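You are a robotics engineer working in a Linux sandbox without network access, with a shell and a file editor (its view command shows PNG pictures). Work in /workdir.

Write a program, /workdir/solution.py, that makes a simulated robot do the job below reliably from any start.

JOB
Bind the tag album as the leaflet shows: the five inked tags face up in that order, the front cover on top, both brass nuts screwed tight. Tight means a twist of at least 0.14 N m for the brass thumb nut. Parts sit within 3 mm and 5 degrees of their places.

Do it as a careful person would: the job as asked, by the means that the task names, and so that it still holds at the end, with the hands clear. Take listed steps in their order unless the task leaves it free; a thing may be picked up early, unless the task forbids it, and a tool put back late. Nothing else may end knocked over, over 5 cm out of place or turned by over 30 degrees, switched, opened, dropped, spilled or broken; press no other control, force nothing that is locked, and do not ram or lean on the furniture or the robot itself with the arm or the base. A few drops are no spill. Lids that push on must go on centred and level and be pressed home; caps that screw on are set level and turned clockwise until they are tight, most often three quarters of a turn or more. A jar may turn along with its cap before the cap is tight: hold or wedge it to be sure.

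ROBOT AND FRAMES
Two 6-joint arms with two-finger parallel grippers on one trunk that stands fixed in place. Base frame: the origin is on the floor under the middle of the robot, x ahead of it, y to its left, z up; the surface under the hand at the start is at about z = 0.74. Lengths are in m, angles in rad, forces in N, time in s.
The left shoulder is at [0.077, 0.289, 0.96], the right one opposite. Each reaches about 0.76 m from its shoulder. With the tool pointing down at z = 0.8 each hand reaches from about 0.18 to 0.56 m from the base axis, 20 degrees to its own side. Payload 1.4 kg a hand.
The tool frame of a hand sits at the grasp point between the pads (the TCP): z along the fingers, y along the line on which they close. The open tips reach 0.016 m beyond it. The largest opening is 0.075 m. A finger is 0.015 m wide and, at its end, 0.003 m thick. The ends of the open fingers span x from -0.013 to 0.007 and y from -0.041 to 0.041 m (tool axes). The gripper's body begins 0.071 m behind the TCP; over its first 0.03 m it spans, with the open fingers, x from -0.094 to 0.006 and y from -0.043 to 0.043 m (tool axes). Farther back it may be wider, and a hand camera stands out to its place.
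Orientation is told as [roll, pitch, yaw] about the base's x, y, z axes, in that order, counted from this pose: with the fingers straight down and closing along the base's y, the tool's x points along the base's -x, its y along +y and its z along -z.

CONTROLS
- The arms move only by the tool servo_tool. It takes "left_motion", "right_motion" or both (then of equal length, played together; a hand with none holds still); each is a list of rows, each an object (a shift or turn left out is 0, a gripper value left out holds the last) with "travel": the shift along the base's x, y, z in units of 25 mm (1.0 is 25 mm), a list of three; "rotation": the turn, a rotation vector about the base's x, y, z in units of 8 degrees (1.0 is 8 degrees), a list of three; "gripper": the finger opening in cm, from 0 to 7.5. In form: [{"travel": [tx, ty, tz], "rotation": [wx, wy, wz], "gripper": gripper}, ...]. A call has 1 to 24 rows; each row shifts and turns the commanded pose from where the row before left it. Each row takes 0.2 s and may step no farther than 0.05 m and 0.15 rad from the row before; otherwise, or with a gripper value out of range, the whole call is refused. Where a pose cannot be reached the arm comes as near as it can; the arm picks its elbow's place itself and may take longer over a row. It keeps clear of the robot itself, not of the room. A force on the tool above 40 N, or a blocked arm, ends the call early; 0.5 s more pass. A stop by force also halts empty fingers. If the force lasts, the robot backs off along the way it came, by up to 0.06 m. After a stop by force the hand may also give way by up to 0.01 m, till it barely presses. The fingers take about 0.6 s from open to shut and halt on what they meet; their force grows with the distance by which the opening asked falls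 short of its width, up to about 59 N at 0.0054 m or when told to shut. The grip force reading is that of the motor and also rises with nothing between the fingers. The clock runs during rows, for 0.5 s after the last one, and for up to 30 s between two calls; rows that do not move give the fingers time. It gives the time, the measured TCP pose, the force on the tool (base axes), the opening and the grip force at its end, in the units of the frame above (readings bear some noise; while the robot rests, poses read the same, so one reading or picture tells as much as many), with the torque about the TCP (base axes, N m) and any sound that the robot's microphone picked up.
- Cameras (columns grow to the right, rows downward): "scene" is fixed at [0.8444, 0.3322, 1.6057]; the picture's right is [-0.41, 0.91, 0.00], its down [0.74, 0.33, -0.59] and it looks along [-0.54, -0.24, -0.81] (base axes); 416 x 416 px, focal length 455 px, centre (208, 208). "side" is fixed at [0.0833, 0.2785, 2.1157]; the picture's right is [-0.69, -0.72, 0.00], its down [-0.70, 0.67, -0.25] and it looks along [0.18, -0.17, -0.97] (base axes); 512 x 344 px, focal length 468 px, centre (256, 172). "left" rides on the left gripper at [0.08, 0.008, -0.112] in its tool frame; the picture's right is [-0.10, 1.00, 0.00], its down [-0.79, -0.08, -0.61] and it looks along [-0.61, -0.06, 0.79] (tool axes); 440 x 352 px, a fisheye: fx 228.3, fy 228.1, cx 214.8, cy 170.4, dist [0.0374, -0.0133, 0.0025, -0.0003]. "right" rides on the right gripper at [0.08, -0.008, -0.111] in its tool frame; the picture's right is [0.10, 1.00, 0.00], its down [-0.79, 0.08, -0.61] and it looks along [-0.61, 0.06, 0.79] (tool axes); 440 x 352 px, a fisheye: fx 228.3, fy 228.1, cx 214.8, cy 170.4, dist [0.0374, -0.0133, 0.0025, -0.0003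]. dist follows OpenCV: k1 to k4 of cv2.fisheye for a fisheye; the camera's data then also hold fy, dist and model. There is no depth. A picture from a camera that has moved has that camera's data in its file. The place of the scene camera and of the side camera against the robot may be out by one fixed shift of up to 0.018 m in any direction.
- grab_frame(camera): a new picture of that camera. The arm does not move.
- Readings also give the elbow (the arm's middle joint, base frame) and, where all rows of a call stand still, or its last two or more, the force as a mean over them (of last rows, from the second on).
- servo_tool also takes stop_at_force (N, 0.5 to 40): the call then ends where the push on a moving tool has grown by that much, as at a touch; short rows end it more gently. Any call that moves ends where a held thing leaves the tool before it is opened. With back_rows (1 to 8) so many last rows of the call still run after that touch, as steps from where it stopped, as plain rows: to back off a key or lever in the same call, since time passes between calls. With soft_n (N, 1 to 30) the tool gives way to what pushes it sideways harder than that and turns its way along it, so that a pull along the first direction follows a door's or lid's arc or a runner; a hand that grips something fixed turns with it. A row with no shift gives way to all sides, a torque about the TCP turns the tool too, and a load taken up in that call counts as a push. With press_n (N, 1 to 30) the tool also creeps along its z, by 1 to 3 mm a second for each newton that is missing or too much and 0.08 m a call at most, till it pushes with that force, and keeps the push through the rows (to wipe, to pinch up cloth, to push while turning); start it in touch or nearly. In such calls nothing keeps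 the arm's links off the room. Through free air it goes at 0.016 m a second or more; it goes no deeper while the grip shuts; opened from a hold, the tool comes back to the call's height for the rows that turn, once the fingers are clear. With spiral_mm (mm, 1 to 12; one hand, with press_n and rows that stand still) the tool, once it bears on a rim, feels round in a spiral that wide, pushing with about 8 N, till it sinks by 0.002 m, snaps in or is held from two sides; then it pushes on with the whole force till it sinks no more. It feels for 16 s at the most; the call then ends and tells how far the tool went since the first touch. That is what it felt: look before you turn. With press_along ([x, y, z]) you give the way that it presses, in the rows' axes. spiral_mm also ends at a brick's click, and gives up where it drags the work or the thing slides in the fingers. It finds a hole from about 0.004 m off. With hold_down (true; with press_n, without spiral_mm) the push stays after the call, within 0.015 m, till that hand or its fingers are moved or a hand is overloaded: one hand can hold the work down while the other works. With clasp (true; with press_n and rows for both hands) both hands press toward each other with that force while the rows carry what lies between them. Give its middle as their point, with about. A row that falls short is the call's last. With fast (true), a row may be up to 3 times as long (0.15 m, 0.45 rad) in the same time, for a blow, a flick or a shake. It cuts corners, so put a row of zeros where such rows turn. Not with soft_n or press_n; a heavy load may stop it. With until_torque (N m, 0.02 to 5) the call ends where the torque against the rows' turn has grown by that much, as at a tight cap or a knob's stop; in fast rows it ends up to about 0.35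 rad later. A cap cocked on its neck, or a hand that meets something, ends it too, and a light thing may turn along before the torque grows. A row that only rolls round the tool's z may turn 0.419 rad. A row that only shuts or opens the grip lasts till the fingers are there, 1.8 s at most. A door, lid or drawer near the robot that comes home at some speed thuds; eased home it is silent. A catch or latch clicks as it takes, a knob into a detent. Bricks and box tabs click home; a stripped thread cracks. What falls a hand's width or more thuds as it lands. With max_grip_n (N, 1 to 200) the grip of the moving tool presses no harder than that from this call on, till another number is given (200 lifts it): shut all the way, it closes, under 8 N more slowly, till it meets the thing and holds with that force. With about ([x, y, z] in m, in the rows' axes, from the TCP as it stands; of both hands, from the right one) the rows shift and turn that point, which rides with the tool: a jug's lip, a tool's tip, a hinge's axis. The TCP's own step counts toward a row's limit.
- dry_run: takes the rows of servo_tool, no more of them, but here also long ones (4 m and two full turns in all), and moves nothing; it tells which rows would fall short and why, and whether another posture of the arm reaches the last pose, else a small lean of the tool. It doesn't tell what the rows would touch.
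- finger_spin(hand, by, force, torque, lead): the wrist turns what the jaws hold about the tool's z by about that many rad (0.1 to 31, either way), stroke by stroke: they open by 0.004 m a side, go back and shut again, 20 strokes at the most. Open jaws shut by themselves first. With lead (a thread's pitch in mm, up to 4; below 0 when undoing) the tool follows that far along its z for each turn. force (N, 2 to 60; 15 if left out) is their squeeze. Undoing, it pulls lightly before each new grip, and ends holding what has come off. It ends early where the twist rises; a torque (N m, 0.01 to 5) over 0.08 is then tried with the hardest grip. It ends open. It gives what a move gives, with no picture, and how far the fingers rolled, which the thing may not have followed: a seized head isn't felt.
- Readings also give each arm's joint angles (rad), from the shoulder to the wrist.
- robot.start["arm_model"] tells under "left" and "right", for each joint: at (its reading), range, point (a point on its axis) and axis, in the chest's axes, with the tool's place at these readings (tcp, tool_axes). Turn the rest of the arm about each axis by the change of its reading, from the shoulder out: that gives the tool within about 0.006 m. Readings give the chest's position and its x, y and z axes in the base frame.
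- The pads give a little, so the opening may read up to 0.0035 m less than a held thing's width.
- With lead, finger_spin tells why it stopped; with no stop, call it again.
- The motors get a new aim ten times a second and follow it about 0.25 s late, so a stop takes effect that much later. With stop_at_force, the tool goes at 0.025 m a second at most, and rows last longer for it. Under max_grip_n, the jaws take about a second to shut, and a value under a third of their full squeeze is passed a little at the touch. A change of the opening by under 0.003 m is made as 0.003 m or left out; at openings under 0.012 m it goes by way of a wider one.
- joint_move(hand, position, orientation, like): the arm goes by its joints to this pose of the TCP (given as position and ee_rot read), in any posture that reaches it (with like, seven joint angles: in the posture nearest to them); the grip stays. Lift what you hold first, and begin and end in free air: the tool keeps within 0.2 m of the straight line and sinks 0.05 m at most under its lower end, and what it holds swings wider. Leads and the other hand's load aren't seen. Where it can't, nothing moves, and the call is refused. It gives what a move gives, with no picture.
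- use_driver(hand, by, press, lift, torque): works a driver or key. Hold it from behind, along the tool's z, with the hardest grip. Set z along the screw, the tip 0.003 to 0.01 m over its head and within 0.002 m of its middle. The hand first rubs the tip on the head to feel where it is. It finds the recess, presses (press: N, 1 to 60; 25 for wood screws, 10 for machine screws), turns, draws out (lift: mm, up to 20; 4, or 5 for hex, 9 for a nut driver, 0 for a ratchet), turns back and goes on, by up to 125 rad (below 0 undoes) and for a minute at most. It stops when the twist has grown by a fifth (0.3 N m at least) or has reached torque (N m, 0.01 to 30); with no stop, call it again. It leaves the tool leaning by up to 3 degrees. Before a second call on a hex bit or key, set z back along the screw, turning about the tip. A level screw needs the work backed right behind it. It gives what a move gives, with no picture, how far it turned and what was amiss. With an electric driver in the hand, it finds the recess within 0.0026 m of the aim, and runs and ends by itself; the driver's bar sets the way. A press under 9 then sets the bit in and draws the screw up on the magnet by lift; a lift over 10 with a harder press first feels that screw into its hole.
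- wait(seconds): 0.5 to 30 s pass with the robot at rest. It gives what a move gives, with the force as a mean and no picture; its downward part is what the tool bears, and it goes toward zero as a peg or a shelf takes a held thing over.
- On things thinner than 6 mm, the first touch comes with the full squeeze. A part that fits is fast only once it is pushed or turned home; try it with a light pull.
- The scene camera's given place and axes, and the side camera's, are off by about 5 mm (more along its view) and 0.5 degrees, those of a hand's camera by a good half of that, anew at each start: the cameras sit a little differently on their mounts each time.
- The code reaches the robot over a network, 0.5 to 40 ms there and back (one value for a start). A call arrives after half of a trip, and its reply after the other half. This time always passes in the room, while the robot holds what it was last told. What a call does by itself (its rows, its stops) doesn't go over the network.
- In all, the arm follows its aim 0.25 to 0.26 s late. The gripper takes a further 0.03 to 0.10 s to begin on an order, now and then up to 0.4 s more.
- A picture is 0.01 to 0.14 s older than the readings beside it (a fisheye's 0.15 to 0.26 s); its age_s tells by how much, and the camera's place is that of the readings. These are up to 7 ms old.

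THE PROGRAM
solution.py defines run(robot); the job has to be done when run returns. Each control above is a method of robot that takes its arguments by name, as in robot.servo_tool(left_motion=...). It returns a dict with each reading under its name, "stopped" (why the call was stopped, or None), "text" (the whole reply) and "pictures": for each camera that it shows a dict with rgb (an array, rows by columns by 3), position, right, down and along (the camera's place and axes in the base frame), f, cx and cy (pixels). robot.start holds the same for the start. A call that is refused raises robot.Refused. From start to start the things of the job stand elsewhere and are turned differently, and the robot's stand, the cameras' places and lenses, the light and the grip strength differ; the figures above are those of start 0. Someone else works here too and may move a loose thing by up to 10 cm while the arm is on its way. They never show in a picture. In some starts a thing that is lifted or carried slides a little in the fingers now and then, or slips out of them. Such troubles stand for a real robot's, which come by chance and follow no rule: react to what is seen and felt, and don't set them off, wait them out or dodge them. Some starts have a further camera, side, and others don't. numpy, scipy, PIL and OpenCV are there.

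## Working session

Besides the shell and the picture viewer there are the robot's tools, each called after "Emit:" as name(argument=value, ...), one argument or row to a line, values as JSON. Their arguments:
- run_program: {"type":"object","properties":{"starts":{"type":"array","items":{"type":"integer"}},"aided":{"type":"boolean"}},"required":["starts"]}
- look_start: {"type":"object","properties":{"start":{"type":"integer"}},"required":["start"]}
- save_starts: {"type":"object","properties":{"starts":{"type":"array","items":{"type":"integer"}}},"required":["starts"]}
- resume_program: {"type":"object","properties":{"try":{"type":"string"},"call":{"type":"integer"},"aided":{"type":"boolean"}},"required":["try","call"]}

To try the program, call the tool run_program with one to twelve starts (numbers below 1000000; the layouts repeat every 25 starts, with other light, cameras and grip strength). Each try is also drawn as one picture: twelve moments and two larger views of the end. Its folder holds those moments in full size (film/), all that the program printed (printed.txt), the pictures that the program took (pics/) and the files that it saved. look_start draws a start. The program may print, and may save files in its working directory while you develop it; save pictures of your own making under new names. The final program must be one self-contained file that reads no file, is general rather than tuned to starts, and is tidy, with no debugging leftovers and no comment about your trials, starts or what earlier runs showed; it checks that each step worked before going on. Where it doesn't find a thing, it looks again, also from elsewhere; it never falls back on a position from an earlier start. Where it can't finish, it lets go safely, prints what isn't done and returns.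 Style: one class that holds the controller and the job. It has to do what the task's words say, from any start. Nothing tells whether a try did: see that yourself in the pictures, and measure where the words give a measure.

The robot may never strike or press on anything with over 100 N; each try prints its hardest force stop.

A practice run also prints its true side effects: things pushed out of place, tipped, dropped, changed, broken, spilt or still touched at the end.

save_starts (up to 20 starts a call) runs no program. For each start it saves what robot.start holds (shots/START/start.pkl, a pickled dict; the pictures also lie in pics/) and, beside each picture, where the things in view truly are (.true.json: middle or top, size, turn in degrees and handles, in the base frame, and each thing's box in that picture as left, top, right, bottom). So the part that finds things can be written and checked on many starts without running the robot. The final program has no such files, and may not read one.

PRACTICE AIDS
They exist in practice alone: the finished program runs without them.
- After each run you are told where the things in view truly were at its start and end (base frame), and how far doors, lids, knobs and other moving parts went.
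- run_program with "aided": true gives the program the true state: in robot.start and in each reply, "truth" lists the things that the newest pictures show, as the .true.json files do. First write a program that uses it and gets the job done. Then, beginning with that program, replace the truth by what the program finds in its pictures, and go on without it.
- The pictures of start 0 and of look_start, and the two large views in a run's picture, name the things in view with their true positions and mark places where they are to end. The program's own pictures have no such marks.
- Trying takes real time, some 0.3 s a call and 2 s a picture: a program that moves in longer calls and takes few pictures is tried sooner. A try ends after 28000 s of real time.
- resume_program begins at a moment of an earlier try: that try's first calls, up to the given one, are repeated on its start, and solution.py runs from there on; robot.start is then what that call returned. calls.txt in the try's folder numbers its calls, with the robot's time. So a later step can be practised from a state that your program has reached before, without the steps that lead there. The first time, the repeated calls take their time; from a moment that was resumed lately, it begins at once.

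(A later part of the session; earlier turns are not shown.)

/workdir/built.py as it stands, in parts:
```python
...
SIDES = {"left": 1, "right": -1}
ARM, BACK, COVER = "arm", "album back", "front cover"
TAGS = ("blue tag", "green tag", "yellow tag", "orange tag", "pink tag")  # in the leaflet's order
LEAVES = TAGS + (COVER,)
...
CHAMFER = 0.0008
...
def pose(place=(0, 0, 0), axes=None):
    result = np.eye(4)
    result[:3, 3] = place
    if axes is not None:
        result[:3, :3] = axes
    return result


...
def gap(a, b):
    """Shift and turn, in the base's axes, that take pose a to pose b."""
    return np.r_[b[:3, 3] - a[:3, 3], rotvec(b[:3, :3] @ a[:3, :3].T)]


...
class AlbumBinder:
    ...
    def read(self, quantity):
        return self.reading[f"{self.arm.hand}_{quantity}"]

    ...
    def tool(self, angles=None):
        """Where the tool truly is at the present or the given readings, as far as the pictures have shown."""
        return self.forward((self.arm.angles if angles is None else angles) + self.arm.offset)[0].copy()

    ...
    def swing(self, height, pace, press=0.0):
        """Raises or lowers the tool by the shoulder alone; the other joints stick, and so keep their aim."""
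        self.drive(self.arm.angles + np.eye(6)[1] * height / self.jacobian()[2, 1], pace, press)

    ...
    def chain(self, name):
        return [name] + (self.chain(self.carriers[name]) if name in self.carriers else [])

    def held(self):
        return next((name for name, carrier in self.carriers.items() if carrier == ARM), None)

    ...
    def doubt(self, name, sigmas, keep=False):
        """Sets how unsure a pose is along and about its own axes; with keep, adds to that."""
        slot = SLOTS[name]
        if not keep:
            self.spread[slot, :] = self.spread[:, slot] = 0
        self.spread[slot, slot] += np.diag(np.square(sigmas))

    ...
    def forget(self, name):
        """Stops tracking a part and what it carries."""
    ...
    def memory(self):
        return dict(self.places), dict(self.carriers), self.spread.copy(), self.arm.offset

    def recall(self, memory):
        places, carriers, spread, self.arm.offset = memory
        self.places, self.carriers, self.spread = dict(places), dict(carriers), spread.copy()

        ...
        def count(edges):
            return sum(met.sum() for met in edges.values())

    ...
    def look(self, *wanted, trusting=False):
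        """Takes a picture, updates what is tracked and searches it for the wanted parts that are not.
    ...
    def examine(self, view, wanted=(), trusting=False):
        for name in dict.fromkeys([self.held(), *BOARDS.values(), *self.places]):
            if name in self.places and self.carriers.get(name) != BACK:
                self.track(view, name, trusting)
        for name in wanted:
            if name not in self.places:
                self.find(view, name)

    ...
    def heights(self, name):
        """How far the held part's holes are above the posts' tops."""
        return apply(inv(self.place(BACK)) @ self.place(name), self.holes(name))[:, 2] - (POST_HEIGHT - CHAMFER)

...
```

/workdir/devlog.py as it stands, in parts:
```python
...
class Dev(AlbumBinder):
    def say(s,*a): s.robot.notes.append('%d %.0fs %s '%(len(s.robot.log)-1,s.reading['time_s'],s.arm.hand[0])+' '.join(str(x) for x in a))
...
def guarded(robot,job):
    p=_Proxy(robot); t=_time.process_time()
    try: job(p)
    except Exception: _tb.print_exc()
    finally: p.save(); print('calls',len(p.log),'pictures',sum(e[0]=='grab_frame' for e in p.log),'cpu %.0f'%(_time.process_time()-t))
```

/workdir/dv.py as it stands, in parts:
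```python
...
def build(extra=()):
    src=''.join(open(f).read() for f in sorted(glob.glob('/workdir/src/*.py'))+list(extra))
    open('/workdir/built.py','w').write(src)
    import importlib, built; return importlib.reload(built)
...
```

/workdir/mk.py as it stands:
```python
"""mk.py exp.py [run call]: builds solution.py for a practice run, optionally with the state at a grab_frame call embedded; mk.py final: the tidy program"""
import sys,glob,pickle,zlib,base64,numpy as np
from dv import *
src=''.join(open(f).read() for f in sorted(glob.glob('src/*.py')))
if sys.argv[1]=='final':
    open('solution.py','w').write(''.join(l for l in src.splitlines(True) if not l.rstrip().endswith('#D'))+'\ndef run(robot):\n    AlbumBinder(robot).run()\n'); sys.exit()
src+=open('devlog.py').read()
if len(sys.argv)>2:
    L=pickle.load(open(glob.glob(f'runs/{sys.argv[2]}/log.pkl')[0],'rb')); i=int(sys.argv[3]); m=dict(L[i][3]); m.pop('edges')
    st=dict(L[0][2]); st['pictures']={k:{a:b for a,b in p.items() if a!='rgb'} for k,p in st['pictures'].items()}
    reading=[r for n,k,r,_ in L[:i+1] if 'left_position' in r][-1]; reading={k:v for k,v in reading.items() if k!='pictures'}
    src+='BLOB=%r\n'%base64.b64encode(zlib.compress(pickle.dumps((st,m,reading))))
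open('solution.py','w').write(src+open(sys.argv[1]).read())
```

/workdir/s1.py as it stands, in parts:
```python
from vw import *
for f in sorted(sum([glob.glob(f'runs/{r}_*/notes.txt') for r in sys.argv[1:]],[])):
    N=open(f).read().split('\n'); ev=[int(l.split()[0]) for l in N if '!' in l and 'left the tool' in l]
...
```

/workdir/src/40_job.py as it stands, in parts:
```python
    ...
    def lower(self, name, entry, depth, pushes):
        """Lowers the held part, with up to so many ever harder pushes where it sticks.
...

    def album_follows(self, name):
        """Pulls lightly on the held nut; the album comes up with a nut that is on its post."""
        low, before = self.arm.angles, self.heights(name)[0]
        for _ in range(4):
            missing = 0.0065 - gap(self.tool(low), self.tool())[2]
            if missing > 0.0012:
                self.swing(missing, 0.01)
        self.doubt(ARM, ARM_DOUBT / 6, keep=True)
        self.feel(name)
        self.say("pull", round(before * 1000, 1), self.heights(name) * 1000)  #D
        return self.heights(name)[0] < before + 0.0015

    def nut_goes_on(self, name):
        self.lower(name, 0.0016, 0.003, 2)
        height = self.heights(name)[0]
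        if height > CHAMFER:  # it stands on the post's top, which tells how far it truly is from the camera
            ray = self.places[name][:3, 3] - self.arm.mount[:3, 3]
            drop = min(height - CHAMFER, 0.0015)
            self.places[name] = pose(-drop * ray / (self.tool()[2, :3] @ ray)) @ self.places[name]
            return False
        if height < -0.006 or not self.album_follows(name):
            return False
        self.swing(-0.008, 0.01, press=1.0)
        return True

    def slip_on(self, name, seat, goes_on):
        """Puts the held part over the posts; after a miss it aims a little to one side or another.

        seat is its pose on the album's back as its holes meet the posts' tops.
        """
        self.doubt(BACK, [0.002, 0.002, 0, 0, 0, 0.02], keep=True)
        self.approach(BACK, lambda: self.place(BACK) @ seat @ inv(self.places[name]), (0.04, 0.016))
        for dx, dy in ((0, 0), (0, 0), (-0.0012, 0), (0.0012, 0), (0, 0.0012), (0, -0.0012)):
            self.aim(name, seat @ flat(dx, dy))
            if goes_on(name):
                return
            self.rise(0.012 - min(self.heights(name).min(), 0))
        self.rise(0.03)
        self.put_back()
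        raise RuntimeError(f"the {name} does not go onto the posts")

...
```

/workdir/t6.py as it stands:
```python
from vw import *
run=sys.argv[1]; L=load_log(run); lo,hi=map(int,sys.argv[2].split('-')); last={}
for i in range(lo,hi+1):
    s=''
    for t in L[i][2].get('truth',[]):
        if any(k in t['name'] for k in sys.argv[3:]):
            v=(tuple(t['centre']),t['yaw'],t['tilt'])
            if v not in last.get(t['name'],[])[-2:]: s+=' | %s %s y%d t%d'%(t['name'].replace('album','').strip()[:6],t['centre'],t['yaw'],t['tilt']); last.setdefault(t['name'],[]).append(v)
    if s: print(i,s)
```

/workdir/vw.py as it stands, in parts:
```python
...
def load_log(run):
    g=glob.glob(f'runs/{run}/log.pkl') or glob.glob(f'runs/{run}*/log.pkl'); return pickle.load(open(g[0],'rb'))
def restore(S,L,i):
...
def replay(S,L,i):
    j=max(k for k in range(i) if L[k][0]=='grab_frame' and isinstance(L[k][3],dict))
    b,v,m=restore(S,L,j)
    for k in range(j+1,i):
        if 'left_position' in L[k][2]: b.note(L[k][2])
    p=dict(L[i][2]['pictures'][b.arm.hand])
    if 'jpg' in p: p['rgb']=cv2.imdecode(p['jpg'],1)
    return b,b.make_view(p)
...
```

View /workdir/v/a.png

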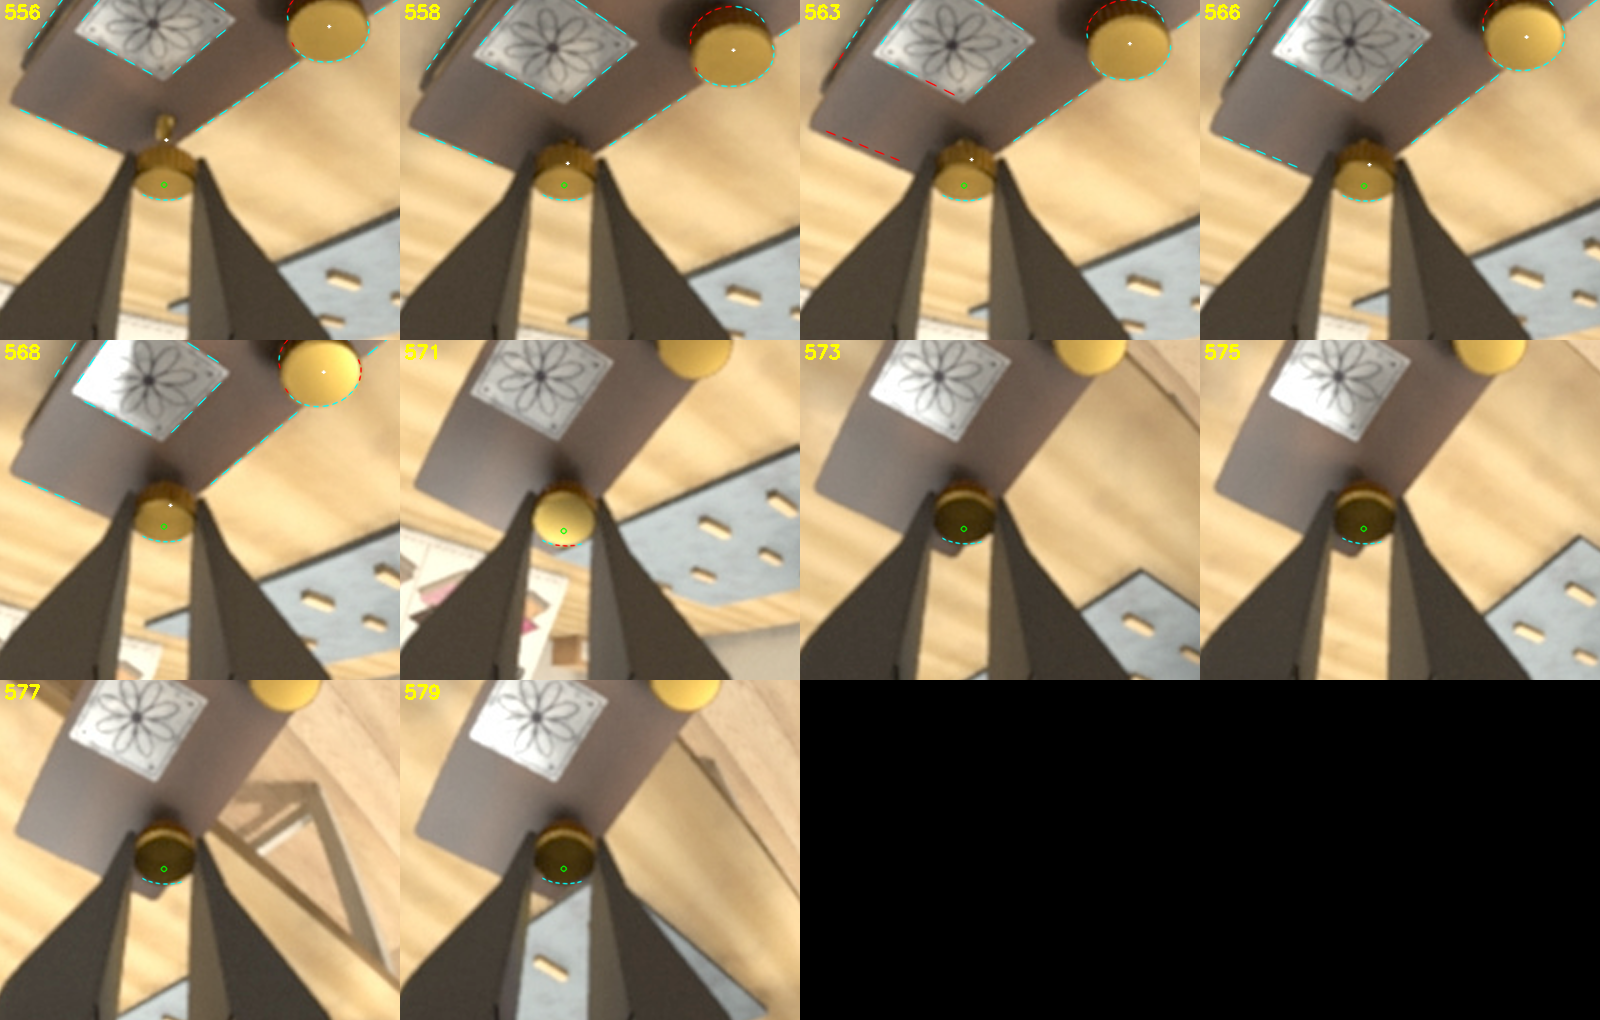

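```bash
cd /workdir && export OMP_NUM_THREADS=1 && cat > p1.py <<'EOF'
from vw import *
S=build()
for f in sorted(sum([glob.glob(f'runs/{r}_*/notes.txt') for r in sys.argv[1:]],[])):
    N=[l.split() for l in open(f)]; ev=[w for w in N if len(w)>3 and w[3]=='pull']
    if not ev: continue
    L=load_log(f.split('/')[1])
    for w in ev:
        i=int(w[0]); j=max(k for k in range(i) if L[k][0]=='grab_frame' and isinstance(L[k][3],dict))
        b0,_,_=restore(S,L,j); n=b0.held(); h0=b0.heights(n)[0]; z0=b0.tool()[2,3]
        res=[]
        for sig in ([.002,.002,.003,.06,.06,.03],[.003,.003,.004,.1,.1,.04]):
            b,v=replay(S,L,i); b.say=lambda *a:None; z1=b.tool()[2,3]
            b.doubt(S.BACK,sig,keep=True); b.examine(v,trusting=True)
            res.append('%5.1f (%.2f)'%((b.heights(n)[0]-h0)*1000,np.concatenate([v.edges[k] for k in v.edges if S.BACK in b.chain(k)]).mean()))
        T=[t for t in L[i-1][2].get('truth',[])+L[i][2].get('truth',[]) if t['name']=='album back']
        print(f.split('/')[1],i,'before %5.1f'%(h0*1000),'lift %.1f'%((z1-z0)*1000),'old',' '.join(w[5:]),'gain',*res,'tilt',T[-1]['tilt'] if T else None)
EOF
python p1.py 026 028 029
```

```text
026_start49 314 before   2.6 lift 6.0 old [4.6] gain   3.1 (1.00)   3.1 (1.00) tilt 0
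026_start49 331 before   2.7 lift 4.6 old [3.9] gain   2.3 (0.98)   2.3 (0.98) tilt 0
026_start49 346 before   2.8 lift 5.9 old [5.5] gain   3.8 (0.98)   3.8 (0.98) tilt 0
026_start50 341 before   2.3 lift 5.8 old [4.9] gain   3.7 (0.89)   3.7 (0.89) tilt 0
026_start50 364 before   2.1 lift 4.9 old [4.7] gain   3.3 (0.97)   3.3 (0.97) tilt 0
026_start50 383 before   1.7 lift 7.2 old [6.5] gain   5.6 (0.97)   5.6 (0.97) tilt 0
026_start52 322 before   1.8 lift 2.0 old [1.3] gain   0.6 (1.00)   0.6 (1.00) tilt 0
026_start53 297 before   2.4 lift 6.4 old [7.4] gain   6.0 (0.98)   6.0 (0.98) tilt 0
026_start53 314 before   2.5 lift 4.5 old [4.9] gain   3.3 (1.00)   3.3 (1.00) tilt 0
026_start53 329 before   2.5 lift 7.6 old [7.8] gain   6.2 (0.98)   6.2 (0.98) tilt 0
026_start53 346 before  -0.2 lift 4.9 old [-0.9] gain   0.1 (0.89)   0.1 (0.89) tilt 1
026_start54 325 before   2.3 lift 6.9 old [6.6] gain   5.2 (0.98)   5.2 (0.98) tilt 0
026_start54 342 before   2.3 lift 5.4 old [4.5] gain   3.1 (0.98)   3.1 (0.98) tilt 0
026_start54 359 before   2.5 lift 9.2 old [8.2] gain   6.7 (1.00)   6.7 (1.00) tilt 0
026_start58 364 before   2.4 lift 6.0 old [6.3] gain   4.9 (1.00)   4.9 (1.00) tilt 0
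026_start58 381 before   2.3 lift 6.8 old [6.1] gain   4.8 (0.97)   4.8 (0.97) tilt 0
026_start58 400 before   2.2 lift 3.0 old [3.3] gain   2.0 (0.91)   2.0 (0.91) tilt 0
026_start58 653 before   2.3 lift 7.1 old [6.9] gain   5.8 (0.85)   5.8 (0.85) tilt 0
026_start58 672 before   2.3 lift 5.9 old [6.2] gain   5.0 (0.88)   5.0 (0.88) tilt 0
026_start58 695 before   2.4 lift 6.7 old [6.4] gain   5.0 (0.88)   5.0 (0.88) tilt 0
026_start58 714 before   2.3 lift 5.2 old [5.4] gain   4.1 (0.86)   4.1 (0.86) tilt 0
026_start58 729 before   2.2 lift 4.5 old [4.9] gain   3.6 (0.88)   3.6 (0.88) tilt 0
028_start26 471 before  -0.9 lift 5.8 old [2.4] gain   3.2 (1.00)   3.2 (1.00) tilt 0
028_start26 494 before  -1.3 lift 7.3 old [2.7] gain   4.6 (0.95)   4.6 (0.95) tilt 0
028_start26 511 before  -1.2 lift 6.4 old [2.9] gain   4.1 (1.00)   4.1 (1.00) tilt 0
028_start26 528 before  -1.4 lift 5.9 old [3.1] gain   4.4 (0.97)   4.4 (0.97) tilt 0
028_start26 545 before  -0.5 lift 7.1 old [4.3] gain   4.9 (1.00)   4.9 (1.00) tilt 0
028_start26 562 before  -0.7 lift 6.5 old [2.9] gain   3.6 (1.00)   3.6 (1.00) tilt 0
028_start26 606 before   0.4 lift 6.9 old [5.4] gain   4.8 (1.00)   4.8 (1.00) tilt 0
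028_start26 621 before   0.5 lift 7.7 old [5.7] gain   5.0 (1.00)   5.0 (1.00) tilt 0
028_start26 654 before   0.3 lift 5.8 old [3.2] gain   2.7 (1.00)   2.7 (1.00) tilt 0
028_start26 669 before   0.4 lift 5.9 old [3.6] gain   3.1 (1.00)   3.1 (1.00) tilt 0
028_start26 684 before   0.1 lift 5.7 old [4.2] gain   3.6 (1.00)   3.6 (1.00) tilt 0
028_start26 783 before   0.7 lift 5.9 old [3.8] gain   3.3 (1.00)   3.3 (1.00) tilt 0
028_start26 798 before   0.3 lift 7.8 old [5.8] gain   5.4 (1.00)   5.4 (1.00) tilt 0
028_start26 819 before   0.4 lift 6.7 old [5.2] gain   4.7 (1.00)   4.7 (1.00) tilt 0
028_start26 834 before   0.1 lift 8.0 old [5.3] gain   5.0 (1.00)   5.0 (1.00) tilt 0
028_start26 851 before   0.0 lift 9.1 old [6.5] gain   6.4 (1.00)   6.4 (1.00) tilt 0
028_start26 870 before   0.1 lift 5.7 old [3.] gain   2.9 (1.00)   2.9 (1.00) tilt 0
028_start26 929 before   0.7 lift 6.7 old [4.6] gain   3.8 (1.00)   3.8 (1.00) tilt 0
028_start26 961 before   0.3 lift 6.3 old [4.1] gain   3.5 (1.00)   3.5 (1.00) tilt 0
028_start26 982 before   0.6 lift 5.7 old [3.] gain   2.4 (1.00)   2.3 (1.00) tilt 0
028_start26 997 before   0.4 lift 6.8 old [5.5] gain   5.0 (1.00)   5.0 (1.00) tilt 0
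028_start26 1047 before   0.6 lift 6.8 old [4.8] gain   4.0 (1.00)   3.9 (1.00) tilt 0
028_start26 1064 before   0.7 lift 5.7 old [3.8] gain   3.0 (1.00)   3.0 (1.00) tilt 0
028_start26 1087 before   0.7 lift 8.1 old [6.5] gain   5.8 (1.00)   5.8 (1.00) tilt 0
028_start26 1110 before  -0.0 lift 5.4 old [2.3] gain   2.2 (1.00)   2.2 (1.00) tilt 0
028_start26 1126 before   0.1 lift 7.6 old [6.] gain   5.6 (1.00)   5.6 (1.00) tilt 0
028_start26 1144 before   0.1 lift 5.7 old [3.3] gain   3.4 (1.00)   3.4 (1.00) tilt 0
028_start26 1207 before   0.6 lift 6.2 old [5.] gain   4.6 (1.00)   4.6 (1.00) tilt 0
028_start26 1239 before   0.6 lift 7.6 old [6.1] gain   5.2 (1.00)   5.2 (1.00) tilt 0
028_start26 1254 before   0.7 lift 7.6 old [5.9] gain   5.0 (1.00)   5.0 (1.00) tilt 0
028_start26 1327 before   0.7 lift 6.5 old [4.5] gain   3.6 (1.00)   3.6 (1.00) tilt 0
028_start26 1359 before   0.7 lift 6.2 old [4.7] gain   3.9 (1.00)   3.9 (1.00) tilt 0
028_start26 1376 before   0.6 lift 8.5 old [7.3] gain   6.4 (1.00)   6.4 (1.00) tilt 0
028_start26 1397 before   0.2 lift 6.5 old [4.3] gain   3.6 (1.00)   3.6 (1.00) tilt 0
028_start26 1453 before   0.6 lift 6.1 old [4.5] gain   4.0 (1.00)   4.0 (1.00) tilt 0
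028_start26 1476 before   0.7 lift 7.0 old [5.] gain   4.1 (1.00)   4.1 (1.00) tilt 0
028_start26 1495 before   0.8 lift 7.8 old [6.1] gain   5.4 (1.00)   5.4 (1.00) tilt 0
028_start26 1530 before   0.5 lift 7.7 old [6.2] gain   6.0 (1.00)   6.0 (1.00) tilt 0
028_start32 405 before  -0.0 lift 7.1 old [5.2] gain   5.0 (0.88)   5.0 (0.88) tilt 0
028_start38 402 before   0.8 lift 7.8 old [5.6] gain   4.7 (0.96)   4.7 (0.96) tilt 0
028_start38 424 before  -0.9 lift 5.4 old [-1.] gain  -0.2 (0.98)  -0.2 (0.98) tilt 0
028_start39 614 before  -1.6 lift 5.7 old [-0.6] gain   0.2 (0.66)   0.2 (0.66) tilt 1
029_start26 325 before  -1.9 lift 4.2 old [-1.6] gain   0.3 (0.86)   0.3 (0.86) tilt 0
029_start26 640 before  -2.2 lift 4.7 old [-0.5] gain   0.1 (0.81)   0.1 (0.81) tilt 2
029_start27 329 before  -1.7 lift 4.8 old [-1.4] gain   0.6 (0.84)   1.6 (0.90) tilt 1
029_start27 622 before  -1.6 lift 3.1 old [-1.5] gain   0.1 (0.81)   0.1 (0.81) tilt 0
029_start28 357 before  -2.4 lift 5.3 old [-2.3] gain   0.1 (1.00)   0.1 (1.00) tilt 1
029_start28 655 before  -1.3 lift 2.8 old [-1.2] gain   0.1 (0.85)   0.1 (0.85) tilt 0
029_start29 328 before  -2.2 lift 6.3 old [-2.2] gain  -0.2 (0.98)  -0.2 (0.98) tilt 1
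029_start29 611 before  -2.4 lift 5.0 old [-2.3] gain  -0.0 (0.90)  -0.0 (0.90) tilt 1
029_start31 365 before  -1.7 lift 4.2 old [-2.5] gain  -0.2 (0.98)  -0.2 (0.98) tilt 1
029_start31 631 before  -2.1 lift 4.5 old [-1.5] gain   0.0 (0.96)   0.0 (0.96) tilt 1
029_start32 304 before  -2.0 lift 6.4 old [-3.2] gain  -0.2 (1.00)  -0.1 (1.00) tilt 1
029_start32 563 before  -2.4 lift 6.1 old [-0.2] gain   0.2 (0.91)   0.2 (0.91) tilt 3
029_start35 333 before  -2.1 lift 5.2 old [-2.5] gain  -0.0 (0.94)  -0.0 (0.94) tilt 1
029_start35 586 before  -2.6 lift 4.3 old [-1.1] gain   0.1 (0.77)   0.1 (0.77) tilt 2
029_start36 320 before  -2.7 lift 5.7 old [-2.8] gain  -0.3 (1.00)  -0.4 (1.00) tilt 1
029_start36 583 before  -2.3 lift 5.2 old [-2.2] gain   0.1 (0.91)   0.1 (0.91) tilt 1
029_start41 324 before  -3.1 lift 6.1 old [-2.9] gain   0.1 (0.88)   0.1 (0.88) tilt 1
029_start41 573 before  -2.3 lift 5.6 old [-1.5] gain  -0.1 (0.70)  -0.1 (0.71) tilt 1
029_start42 318 before  -2.1 lift 6.4 old [-2.1] gain  -0.1 (0.98)  -0.2 (0.98) tilt 1
029_start42 620 before  -2.2 lift 3.7 old [-2.1] gain   0.0 (0.85)   0.0 (0.85) tilt 1
029_start43 347 before  -2.5 lift 7.1 old [-2.5] gain  -0.1 (0.98)  -0.1 (0.98) tilt 1
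029_start43 635 before  -2.0 lift 4.0 old [-1.1] gain   0.0 (0.94)   0.0 (0.94) tilt 2
029_start44 353 before  -1.8 lift 6.9 old [-1.5] gain   0.2 (1.00)   0.2 (1.00) tilt 1
029_start44 783 before  -2.8 lift 4.9 old [-2.6] gain  -0.0 (0.80)  -0.0 (0.80) tilt 1
```

```bash
cd /workdir && python - <<'EOF'
def sub(f,a,b):
    s=open(f).read(); assert s.count(a)==1,(f,a,s.count(a)); open(f,'w').write(s.replace(a,b))
J='src/40_job.py'
s=open(J).read()
a=s.index('    def album_follows'); b=s.index('    def slip_on')
s=s[:a]+'''    def album_follows(self, name):
        """Pulls lightly on the held nut; the album's end comes up with a nut that is on its post."""
        low, before = self.arm.angles, self.heights(name)[0]
        for _ in range(4):
            missing = 0.009 - gap(self.tool(low), self.tool())[2]
            if missing > 0.0012:
                self.swing(missing, 0.01)
        level = self.memory()
        self.doubt(BACK, [0.002, 0.002, 0.004, 0.06, 0.06, 0.03], keep=True)
        self.look(trusting=True)
        gain = self.heights(name)[0] - before
        self.say("pull", round(before * 1000, 1), round(gain * 1000, 1))  #D
        self.recall(level)
        return gain < 0.003

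    def nut_goes_on(self, name):
        self.lower(name, 0.0016, 0.003, 2)
        height = self.heights(name)[0]
        if self.album_follows(name):
            self.swing(-0.0105, 0.01, press=1.0)
            return True
        if height > CHAMFER:  # it stood on the post's top, which tells how far it truly is from the camera
            ray = self.places[name][:3, 3] - self.arm.mount[:3, 3]
            drop = min(height - CHAMFER, 0.0015)
            self.places[name] = pose(-drop * ray / (self.tool()[2, :3] @ ray)) @ self.places[name]
        return False

'''+s[b:]
open(J,'w').write(s)
EOF
cat exp19.py; grep -v "settle\| try \|signs\|refit\| turn " runs/029_start44/notes.txt | cut -c1-150 | sed -n '95,200p'
```

```text
def run(robot):
    b=AlbumBinder(robot); out=[]
    for hand,sg in (('left',1),):
        b.arm=b.arms[hand]
        for z,y,(yaw,lean) in product((.765,.80,.86,.93),(-.1,0,.08,.16,.24,.33,.42),((0,.15),(0,.35),(0,.55),(-.7,.3),(.7,.15),(1.4,.15),(-2.3,.15))):
            cur=b.arm.command; rows=[]
            for x in np.arange(.37,.145,-.01):
                g=pose((x,y*sg,z),tool_axes(yaw*sg,lean)); st=gap(cur,g); cur=g
                rows.append(dict(travel=(st[:3]/.025).tolist(),rotation=(st[3:]/np.radians(8)).tolist()))
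            r=robot.dry_run(**{hand+'_motion':rows}); out.append((hand,z,y,yaw,lean,r['text']))
    print(out[1][-1][:900]); print([k for k in r if k!='text'])
    _pickle.dump(out,open('dry.pkl','wb'))
584 868s r shift 1 0.15 -2.220446049250313e-16 [-0.  0.]
593 879s r grip album back 0.0188 57.2
615 904s r grip first nut 0.0185 56.9
624 914s r == screw first nut
635 925s r grip first nut 0.0185 56.9
642 932s r == screw first nut
645 939s r shift 1 0.15 -2.220446049250313e-16 [-0.  0.]
654 949s r grip album back 0.0182 57.0
682 980s r grip first nut 0.0188 57.5
691 988s r == screw first nut
694 993s r grip first nut 0.0182 57.2
701 1000s r == screw first nut
704 1007s r shift 1 0.15 -2.220446049250313e-16 [-0.  0.]
715 1019s r grip album back 0.0182 56.7
737 1045s r grip first nut 0.0188 56.5
746 1054s r == screw second nut
750 1063s r nut grip 0.25
759 1074s r grip second nut 0.0191 20.2
774 1089s r lower 0 [1.7 1.4 5.6] 0.0 0 [-0.4, -0.9, -1.6]
776 1092s r lower 1 [-0.1 -0.2 -0.9] 0.0 0 [-2.7, -2.7, 1.6]
778 1093s r lower 2 [ 0.6  0.4 -2.8] 0.2 0 [-1.2, -0.1, 5.6]
783 1100s r pull -2.8 [-2.6]
786 1104s r nut seen 0.5416666666666666 [30.2 17.9 32.9]
792 1114s r grip second nut 0.0185 57.0
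799 1128s r == screw second nut
805 1142s r grip second nut 0.0185 56.9
812 1156s r == screw second nut
820 1172s r grip second nut 0.0185 56.9
827 1185s r == screw second nut
835 1200s r grip second nut 0.0185 56.0
842 1214s r == screw second nut
850 1230s r grip second nut 0.0185 57.1
857 1244s r == screw second nut
865 1260s r grip second nut 0.0185 56.9
872 1274s r == screw second nut
886 1295s r grip second nut 0.0185 57.0
893 1310s r == screw second nut
899 1323s r grip second nut 0.0185 56.9
906 1338s r == screw second nut
912 1352s r grip second nut 0.0185 56.4
919 1366s r == screw second nut
925 1380s r grip second nut 0.0185 57.4
932 1394s r == screw second nut
940 1409s r grip second nut 0.0185 56.5
957 1431s r == screw second nut
969 1450s r grip second nut 0.0182 57.0
986 1473s r == screw second nut
996 1490s r grip second nut 0.0185 57.6
1005 1500s r == screw second nut
1014 1510s r grip second nut 0.0188 57.1
1023 1520s r == park
```

```bash
cd /workdir && awk '$1>=490 && $1<=746' runs/029_start44/notes.txt | grep -v "settle\| try \|signs\|refit" | cut -c1-150; export OMP_NUM_THREADS=1; python t6.py 029_start44 520-746 back nut | cut -c1-200 | awk 'NR%3==0' | head -50
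```

```text
490 710s r == screw first nut
496 724s r grip first nut 0.0182 56.6
498 730s r turn 27.11 0.07 0.09 along -0.0 [3.4, 3.0, 11.3] 0.0182
500 735s r turn 28.7 0.112 0.092 along 0.01 [3.9, 3.2, 9.8] 0.0182
503 739s r == screw first nut
511 754s r grip first nut 0.0185 57.2
513 760s r turn 30.31 0.09 0.09 along -0.0 [3.0, 3.5, 10.4] 0.0182
515 765s r turn 31.89 0.092 0.091 along 0.01 [4.0, 2.7, 10.8] 0.0182
518 769s r == screw first nut
526 784s r grip first nut 0.0185 57.0
528 787s r turn 32.4 0.061 0.09 along -0.01 [-2.2, -0.6, 16.2] 0.0185
530 790s r turn 32.9 0.06 0.09 along -0.01 [1.9, 3.2, 9.7] 0.0182
532 792s r turn 33.41 0.08 0.09 along -0.02 [2.5, 4.9, 10.5] 0.0182
534 795s r turn 33.9 0.081 0.087 along -0.01 [2.4, 2.7, 9.8] 0.0182
536 797s r turn 34.41 0.051 0.083 along -0.02 [2.1, 2.9, 9.5] 0.0182
538 800s r turn 34.9 0.042 0.082 along -0.01 [4.1, 3.0, 10.2] 0.0182
540 802s r turn 35.09 0.121 0.083 along 0.0 [3.4, 1.1, 12.0] 0.0182
543 805s r == screw first nut
549 819s r grip first nut 0.0185 57.3
551 821s r turn 35.58 0.071 0.082 along 0.0 [-2.0, -1.4, 15.3] 0.0185
553 824s r turn 36.09 0.059 0.081 along -0.0 [4.0, 4.1, 11.5] 0.0182
555 827s r turn 36.59 0.06 0.081 along 0.0 [3.3, 4.7, 10.1] 0.0182
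557 829s r turn 37.08 0.071 0.08 along 0.01 [2.1, 2.7, 9.3] 0.0182
559 832s r turn 37.59 0.162 0.081 along -0.0 [1.9, 3.4, 10.5] 0.0182
561 835s r turn 37.96 0.191 0.081 along 0.13 [3.6, 2.6, 10.3] 0.0182
563 837s r turn 38.05 0.15 0.082 along 0.24 [1.3, -0.1, 7.0] 0.0182
566 840s r == screw first nut
572 853s r grip first nut 0.0185 57.1
574 855s r turn 38.11 0.199 0.083 along 0.14 [3.1, 3.7, 10.6] 0.0182
576 857s r turn 38.31 0.211 0.087 along 0.14 [-2.1, -0.9, 17.8] 0.0182
578 859s r turn 38.48 0.269 0.09 along 0.16 [1.5, 3.2, 13.2] 0.0182
581 862s r == screw first nut
584 868s r shift 1 0.15 -2.220446049250313e-16 [-0.  0.]
593 879s r grip album back 0.0188 57.2
615 904s r grip first nut 0.0185 56.9
617 906s r turn 38.62 0.231 0.09 along 0.06 [-2.5, -1.5, 13.4] 0.0182
619 909s r turn 38.64 0.14 0.09 along 0.24 [0.7, 1.5, 9.3] 0.0182
621 911s r turn 38.75 0.231 0.091 along 0.34 [-2.3, -2.5, 14.9] 0.0182
624 914s r == screw first nut
635 925s r grip first nut 0.0185 56.9
637 927s r turn 38.77 0.18 0.092 along 0.17 [2.0, 2.7, 11.0] 0.0185
639 929s r turn 38.79 0.27 0.092 along 0.36 [-1.5, -2.8, 18.8] 0.0185
642 932s r == screw first nut
645 939s r shift 1 0.15 -2.220446049250313e-16 [-0.  0.]
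654 949s r grip album back 0.0182 57.0
682 980s r grip first nut 0.0188 57.5
684 982s r turn 38.96 0.22 0.093 along 0.03 [-0.3, 1.9, 16.2] 0.0185
686 984s r turn 39.06 0.258 0.097 along 0.13 [3.2, 3.3, 15.7] 0.0182
688 986s r turn 39.08 0.17 0.101 along 0.3 [-1.0, -1.7, 7.4] 0.0182
691 988s r == screw first nut
694 993s r grip first nut 0.0182 57.2
696 995s r turn 39.11 0.26 0.101 along 0.18 [1.7, 2.9, 14.2] 0.0182
698 997s r turn 39.14 0.301 0.102 along 0.34 [-2.5, -2.1, 21.1] 0.0185
701 1000s r == screw first nut
704 1007s r shift 1 0.15 -2.220446049250313e-16 [-0.  0.]
715 1019s r grip album back 0.0182 56.7
737 1045s r grip first nut 0.0188 56.5
739 1047s r turn 39.32 0.141 0.102 along 0.02 [-1.3, 0.4, 19.3] 0.0185
741 1049s r turn 39.52 0.249 0.102 along 0.02 [2.3, 3.7, 17.0] 0.0182
743 1051s r turn 39.66 0.39 0.102 along 0.08 [0.1, -1.1, 21.6] 0.0185
746 1054s r == screw second nut
527  | back [0.368, -0.029, 0.755] y-88 t0 | brass  [0.333, -0.012, 0.769] y70 t0 | brass  [0.499, -0.272, 0.754] y92 t0
533  | back [0.367, -0.03, 0.755] y-88 t0 | brass  [0.333, -0.013, 0.769] y-14 t0
539  | brass  [0.331, -0.014, 0.769] y-82 t1 | brass  [0.499, -0.272, 0.754] y92 t0
544  | brass  [0.331, -0.013, 0.769] y-82 t0
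552  | back [0.365, -0.031, 0.755] y-90 t0 | brass  [0.331, -0.014, 0.769] y-137 t0 | brass  [0.499, -0.272, 0.754] y92 t0
558  | back [0.365, -0.032, 0.755] y-89 t0 | brass  [0.331, -0.014, 0.769] y139 t0
564  | brass  [0.327, -0.018, 0.769] y99 t2 | brass  [0.499, -0.272, 0.754] y92 t0
575  | brass  [0.325, -0.021, 0.769] y81 t0
593  | brass  [0.325, -0.022, 0.769] y71 t0
599  | back [0.37, -0.024, 0.756] y-86 t0 | brass  [0.335, -0.008, 0.769] y98 t0 | brass  [0.499, -0.272, 0.754] y92 t0
615  | back [0.371, -0.024, 0.755] y-86 t0 | brass  [0.335, -0.008, 0.769] y99 t0 | brass  [0.499, -0.272, 0.754] y92 t0
620  | back [0.359, -0.041, 0.755] y-105 t0 | brass  [0.331, -0.015, 0.769] y73 t0
641  | back [0.342, -0.055, 0.755] y-126 t0 | brass  [0.325, -0.02, 0.769] y51 t0 | brass  [0.499, -0.272, 0.754] y92 t0
658  | back [0.369, -0.024, 0.76] y-87 t1 | brass  [0.334, -0.008, 0.774] y90 t1
683  | back [0.37, -0.025, 0.755] y-88 t0 | brass  [0.336, -0.009, 0.769] y89 t0
690  | brass  [0.332, -0.014, 0.769] y72 t0 | brass  [0.499, -0.272, 0.754] y92 t0
697  | back [0.345, -0.052, 0.755] y-123 t0 | brass  [0.326, -0.018, 0.769] y51 t1
717  | back [0.343, -0.054, 0.758] y-123 t0 | brass  [0.325, -0.02, 0.771] y51 t0
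723  | back [0.372, -0.024, 0.755] y-87 t0 | brass  [0.337, -0.008, 0.769] y87 t0 | brass  [0.499, -0.272, 0.754] y92 t0
740  | back [0.372, -0.025, 0.755] y-87 t0
```

```bash
cd /workdir && cat plot.py | head -30; cat > q1.py <<'EOF'
import sys,glob,numpy as np
for f in sorted(sum([glob.glob(f'runs/{r}_*/notes.txt') for r in sys.argv[1:]],[])):
    cur=None; D={}
    for l in open(f):
        w=l.split()
        if len(w)>5 and w[3:5]==['==','screw']: cur=w[5]; D.setdefault(cur,[]).append(None)
        if len(w)>5 and w[3]=='turn': D[cur].append((float(w[4]),float(w[5]),float(w[6]),float(w[8])))
    for n,v in D.items():
        p=[x for x in v if x]
        if not p: continue
        end=p[-1][0]; med=p[-1][2]; out=[]
        for x in v:
            if x is None: 
                if out and out[-1]!='|': out.append('|')
            elif x[0]>end-3: out.append('%.1f:%d%s'%(x[0]-end,(x[1]-med)*100,'*' if x[3]>.15 else ''))
        print(f.split('/')[1][4:],n[0],'end %.1f med %.2f'%(end,med),' '.join(out))
EOF
python q1.py 029
```

```text
import numpy as np, cv2
COL=[(220,30,30),(30,140,30),(30,30,220),(200,130,0),(150,0,180),(0,160,160),(90,90,90)]
def plot(series,title='',w=480,h=360,lines=True):
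    im=np.full((h,w,3),255,np.uint8)
    xs=np.concatenate([np.ravel(s[0]) for s in series]); ys=np.concatenate([np.ravel(s[1]) for s in series])
    x0,x1,y0,y1=np.nanmin(xs),np.nanmax(xs)+1e-12,np.nanmin(ys),np.nanmax(ys)+1e-12
    X=lambda x:int(50+(x-x0)/(x1-x0)*(w-60)); Y=lambda y:int(h-25-(y-y0)/(y1-y0)*(h-50))
    for t in np.linspace(x0,x1,5): cv2.line(im,(X(t),20),(X(t),h-22),(225,225,225)); cv2.putText(im,'%.3g'%t,(X(t)-15,h-8),0,0.38,(0,0,0))
    for t in np.linspace(y0,y1,7): cv2.line(im,(48,Y(t)),(w-8,Y(t)),(225,225,225)); cv2.putText(im,'%.3g'%t,(2,Y(t)+4),0,0.38,(0,0,0))
    for i,(x,y) in enumerate(series):
        P=[(X(a),Y(b)) for a,b in zip(x,y) if np.isfinite(a+b)]
        for k,p in enumerate(P):
            cv2.circle(im,p,2,COL[i%7],-1)
            if k and lines: cv2.line(im,P[k-1],p,COL[i%7],1,cv2.LINE_AA)
    cv2.putText(im,title,(55,14),0,0.5,(0,0,0)); return im
start26 f end 39.4 med 0.08 -2.5:-3 -2.0:0 -1.5:5 -1.3:5 | -1.1:8 -0.9:14 -0.9:8 -0.7:21 | -0.5:23 -0.5:5* -0.5:8* | -0.3:6 -0.2:4 -0.0:26 0.0:13*
start27 f end 39.3 med 0.07 -2.7:0 -2.2:-1 -1.7:1 -1.2:8 -1.0:17 | -0.9:17 -0.7:15 -0.5:24 | -0.4:22 -0.4:30* | -0.2:16 -0.0:25 0.0:23*
start27 s end 39.5 med 0.07 -2.8:-1 -2.3:0 -1.8:-1 -1.3:4 -1.2:8 | -1.0:12 -0.8:19 -0.6:22 | -0.5:31 -0.5:30* | -0.3:7 -0.1:27 0.0:35
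start28 f end 39.5 med 0.07 -2.9:-1 -2.4:0 -1.9:0 -1.4:8 -1.2:17 | -1.0:9 -0.8:20 -0.6:25 | -0.6:24 -0.6:19* | -0.4:17 -0.2:9 0.0:28
start28 s end 39.0 med 0.08 -2.5:0 -2.0:0 -1.5:1 -1.0:13 -0.8:15 | -0.7:14 -0.5:22 -0.3:20 | -0.2:26 -0.1:28* 0.0:26*
start29 f end 38.6 med 0.08 -2.9:-2 -2.4:-1 -1.9:1 -1.4:2 -0.9:5 -0.4:14 -0.2:21 | -0.2:8* -0.0:21* 0.0:17*
start29 s end 39.1 med 0.09 -2.9:3 -2.4:-1 -1.9:-1 -1.4:2 -0.9:11 -0.8:5 | -0.6:16 -0.4:10 -0.2:26 | -0.1:25 0.0:33* 0.0:14*
start31 f end 39.6 med 0.07 -2.9:-1 -2.4:0 -1.9:1 -1.4:2 -1.2:3 | -0.7:12 -0.5:21 -0.4:13 | -0.2:14 -0.1:26 0.0:7*
start31 s end 39.8 med 0.07 -2.6:4 -2.1:-1 -1.6:-1 -1.4:-2 | -0.9:13 -0.7:12 -0.5:19 | -0.3:14 -0.2:15 0.0:26
start32 f end 39.4 med 0.08 -2.8:0 -2.2:0 -1.8:-3 -1.2:3 -1.0:1 | -0.6:15 -0.5:12* -0.4:24* | -0.2:3 -0.0:20 -0.0:8* 0.0:21*
start35 f end 39.5 med 0.07 -2.9:0 -2.4:-2 -1.9:2 -1.4:-1 -1.2:5 | -0.7:17 -0.5:19 -0.3:26 | -0.1:16 -0.1:13* 0.0:30*
start35 s end 39.4 med 0.07 -2.8:0 -2.3:-1 -1.8:-2 -1.3:4 -1.1:15 | -0.9:16 -0.7:21 -0.5:26 | -0.5:25 -0.4:30* | -0.2:6 -0.0:31 0.0:31*
start36 f end 39.4 med 0.07 -2.8:-3 -2.2:-2 -1.8:4 -1.2:2 -1.0:10 | -0.9:13 -0.7:21 -0.5:25 | -0.4:24 -0.4:24* | -0.2:7 -0.1:10 0.0:17* 0.0:13*
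start36 s end 39.8 med 0.07 -2.6:0 -2.1:2 -1.6:0 -1.5:6 | -1.0:17 -0.8:27 -0.6:32 | -0.4:18 -0.2:28 0.0:19
start41 f end 38.8 med 0.07 -2.6:1 -2.1:0 -1.6:-3 -1.1:-2 -0.6:10 -0.5:13 | -0.5:13* -0.3:11* -0.3:19* | -0.1:27 -0.0:19 0.0:23*
start41 s end 39.3 med 0.07 -2.6:0 -2.1:-2 -1.6:-2 -1.1:3 -1.0:12 | -0.8:19 -0.6:19 -0.4:15 | -0.2:32 -0.1:27 0.0:32*
start42 f end 39.2 med 0.08 -2.6:0 -2.1:0 -1.5:5 -1.0:13 -0.8:16 | -0.8:8* -0.7:19* -0.5:17* | -0.5:6* -0.5:15* | -0.3:5 -0.2:13 0.0:21
start42 s end 39.8 med 0.08 -2.6:0 -2.1:-2 -1.6:3 -1.4:1 | -0.9:14 -0.8:18 -0.6:27 | -0.4:17 -0.2:32 0.0:30
start43 f end 39.3 med 0.08 -2.7:-2 -2.2:2 -1.7:1 -1.2:5 -1.0:13 | -0.9:8 -0.8:16* -0.7:12* | -0.6:11 -0.4:16 -0.2:21 | -0.1:29 -0.0:26* 0.0:31*
start43 s end 39.3 med 0.08 -2.7:-3 -2.2:-3 -1.7:1 -1.2:8 -1.0:16 | -0.9:19 -0.7:27 -0.5:32 | -0.4:30 -0.4:29* | -0.2:11 -0.1:18* 0.0:36*
start44 f end 39.7 med 0.10 -2.6:-3 -2.1:6 -1.7:8 -1.6:4* | -1.5:9 -1.3:10 -1.2:16* | -1.0:12 -1.0:3* -0.9:12* | -0.9:7* -0.9:16* | -0.7:11 -0.6:15 -0.6:6* | -0.5:15* -0.5:19* | -0.3:3 -0.1:14 0.0:28
start44 s end 39.8 med 0.09 -2.6:0 -2.1:2 -1.7:1 -1.5:2 | -1.0:10 -0.8:14 -0.6:22 | -0.4:5 -0.2:26 0.0:33
```

```bash
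cd /workdir && awk '$1>=150 && $1<=200' runs/028_start37/notes.txt | cut -c1-190; export OMP_NUM_THREADS=1; python t6.py 028_start37 160-200 back green | cut -c1-200
```

```text
150 235s l grip green tag 0.0531 14.3
161 246s l settle 0 1.91 [-0.7 -1.  -0.   4.1 -7.4  0. ]
163 248s l settle 1 0.85 [ -0.1   0.   -0.4  11.7 -11.2  -8.2]
163 248s l lower 0 [ 1.3 -2.4  6.   1.3 -1.8  5.9] 0.0 0 [-1.3, 1.0, -1.2]
165 250s l lower 1 [-0.8  0.2 -2.2 -0.8  0.8 -1.9] 0.8 0 [-1.0, 2.0, 1.4]
167 251s l lower 2 [-0.6  0.2 -2.3 -0.6  0.8 -1.9] 0.8 1 [-2.0, 2.5, 1.6]
169 253s l lower 3 [ -0.5   3.  -12.   -0.7   3.1  -6.5] 3.9 0 [-1.4, 1.7, 0.7]
170 ! servo_tool stopped in row 4 (left hand): the held thing left the tool; the commanded pose is now the measured one []
170 254s l MISHAP the left arm stopped early (stopped in row 4 (left hand): the held thing left the tool; the commanded pose is now the measured one)
175 262s l try green tag 0.76 48 0.98
176 262s l covers 0
178 262s l seated green tag 1.0 [-0.1 -0.   2.3  9.4 11.3 -5.3]
178 262s l == add_leaf yellow tag
182 275s r try album back 0.8 43 1.0
182 275s r shift 1 0.15 -2.220446049250313e-16 [-0.  0.]
188 282s r settle 0 1.66 [-2.5 -0.7 -2.3 -4.7  3.9 -0.4]
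190 283s r settle 1 0.52 [ 0.1  1.2 -0.2  5.7 -9.1  8.8]
191 285s r grip album back 0.0034 53.2
160  | back [0.367, -0.047, 0.755] y-89 t0 | green  [0.369, -0.048, 0.779] y-89 t1
162  | green  [0.369, -0.049, 0.779] y-88 t1
164  | green  [0.366, -0.047, 0.771] y-88 t0
168  | back [0.365, -0.045, 0.755] y-88 t0 | green  [0.365, -0.044, 0.763] y-88 t5
170  | green  [0.365, -0.045, 0.75] y-88 t0
191  | back [0.366, -0.045, 0.755] y-88 t0 | green  [0.366, -0.045, 0.75] y-88 t0
193  | back [0.366, -0.045, 0.758] y-89 t1 | green  [0.366, -0.045, 0.752] y-89 t1
195  | back [0.365, -0.049, 0.756] y-89 t1 | green  [0.365, -0.05, 0.75] y-89 t1
197  | back [0.366, -0.05, 0.755] y-89 t0 | green  [0.367, -0.05, 0.75] y-89 t0
199  | back [0.367, -0.049, 0.757] y-89 t0 | green  [0.368, -0.049, 0.751] y-89 t0
```

```bash
cd /workdir && cat > exp20.py <<'EOF'

class Dropper(Dev):
    plan=None
    def take(s,name,*a):
        s.count=None
        Dev.take(s,name,*a)
        if name in s.plan: s.count=s.plan.pop(name)
    def send(s,commands,grip=None,**o):
        if s.held() and getattr(s,'count',None) is not None and grip is None:
            s.count-=1
            if s.count<0:
                s.count=None; n=s.held(); k=max(1,int(len(commands)*s.rng.uniform(.2,1)))
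                Dev.send(s,commands[:k]); s.say('DROP',n,s.tool()[:3,3]*1000)
                Dev.send(s,[s.arm.command]*3,min(.075,s.read('width')+.008)); Dev.send(s,[s.arm.command]*3,0.0)
                s.arm.jolted=True; s.forget(n); raise RuntimeError('dropped '+n)
        Dev.send(s,commands,grip,**o)
    def release(s,o):
        s.count=None; Dev.release(s,o)
    def steps(s):
        yield s.use,'left'
        for h in('right','left'): yield s.survey,h
        for n in LEAVES: yield s.add_leaf,n
def run(robot):
    def job(p):
        b=Dropper(p); b.rng=np.random.default_rng(int(1e4*sum(np.abs(p.start['left_joint angles']))))
        b.plan={n:int(b.rng.integers(0,6)) for n in b.rng.choice(LEAVES,3,replace=False)}; b.plan[BACK]=0 if b.rng.random()<.3 else 99
        b.run()
    guarded(robot,job)
EOF
python mk.py exp20.py
```

```text
(no output)
```

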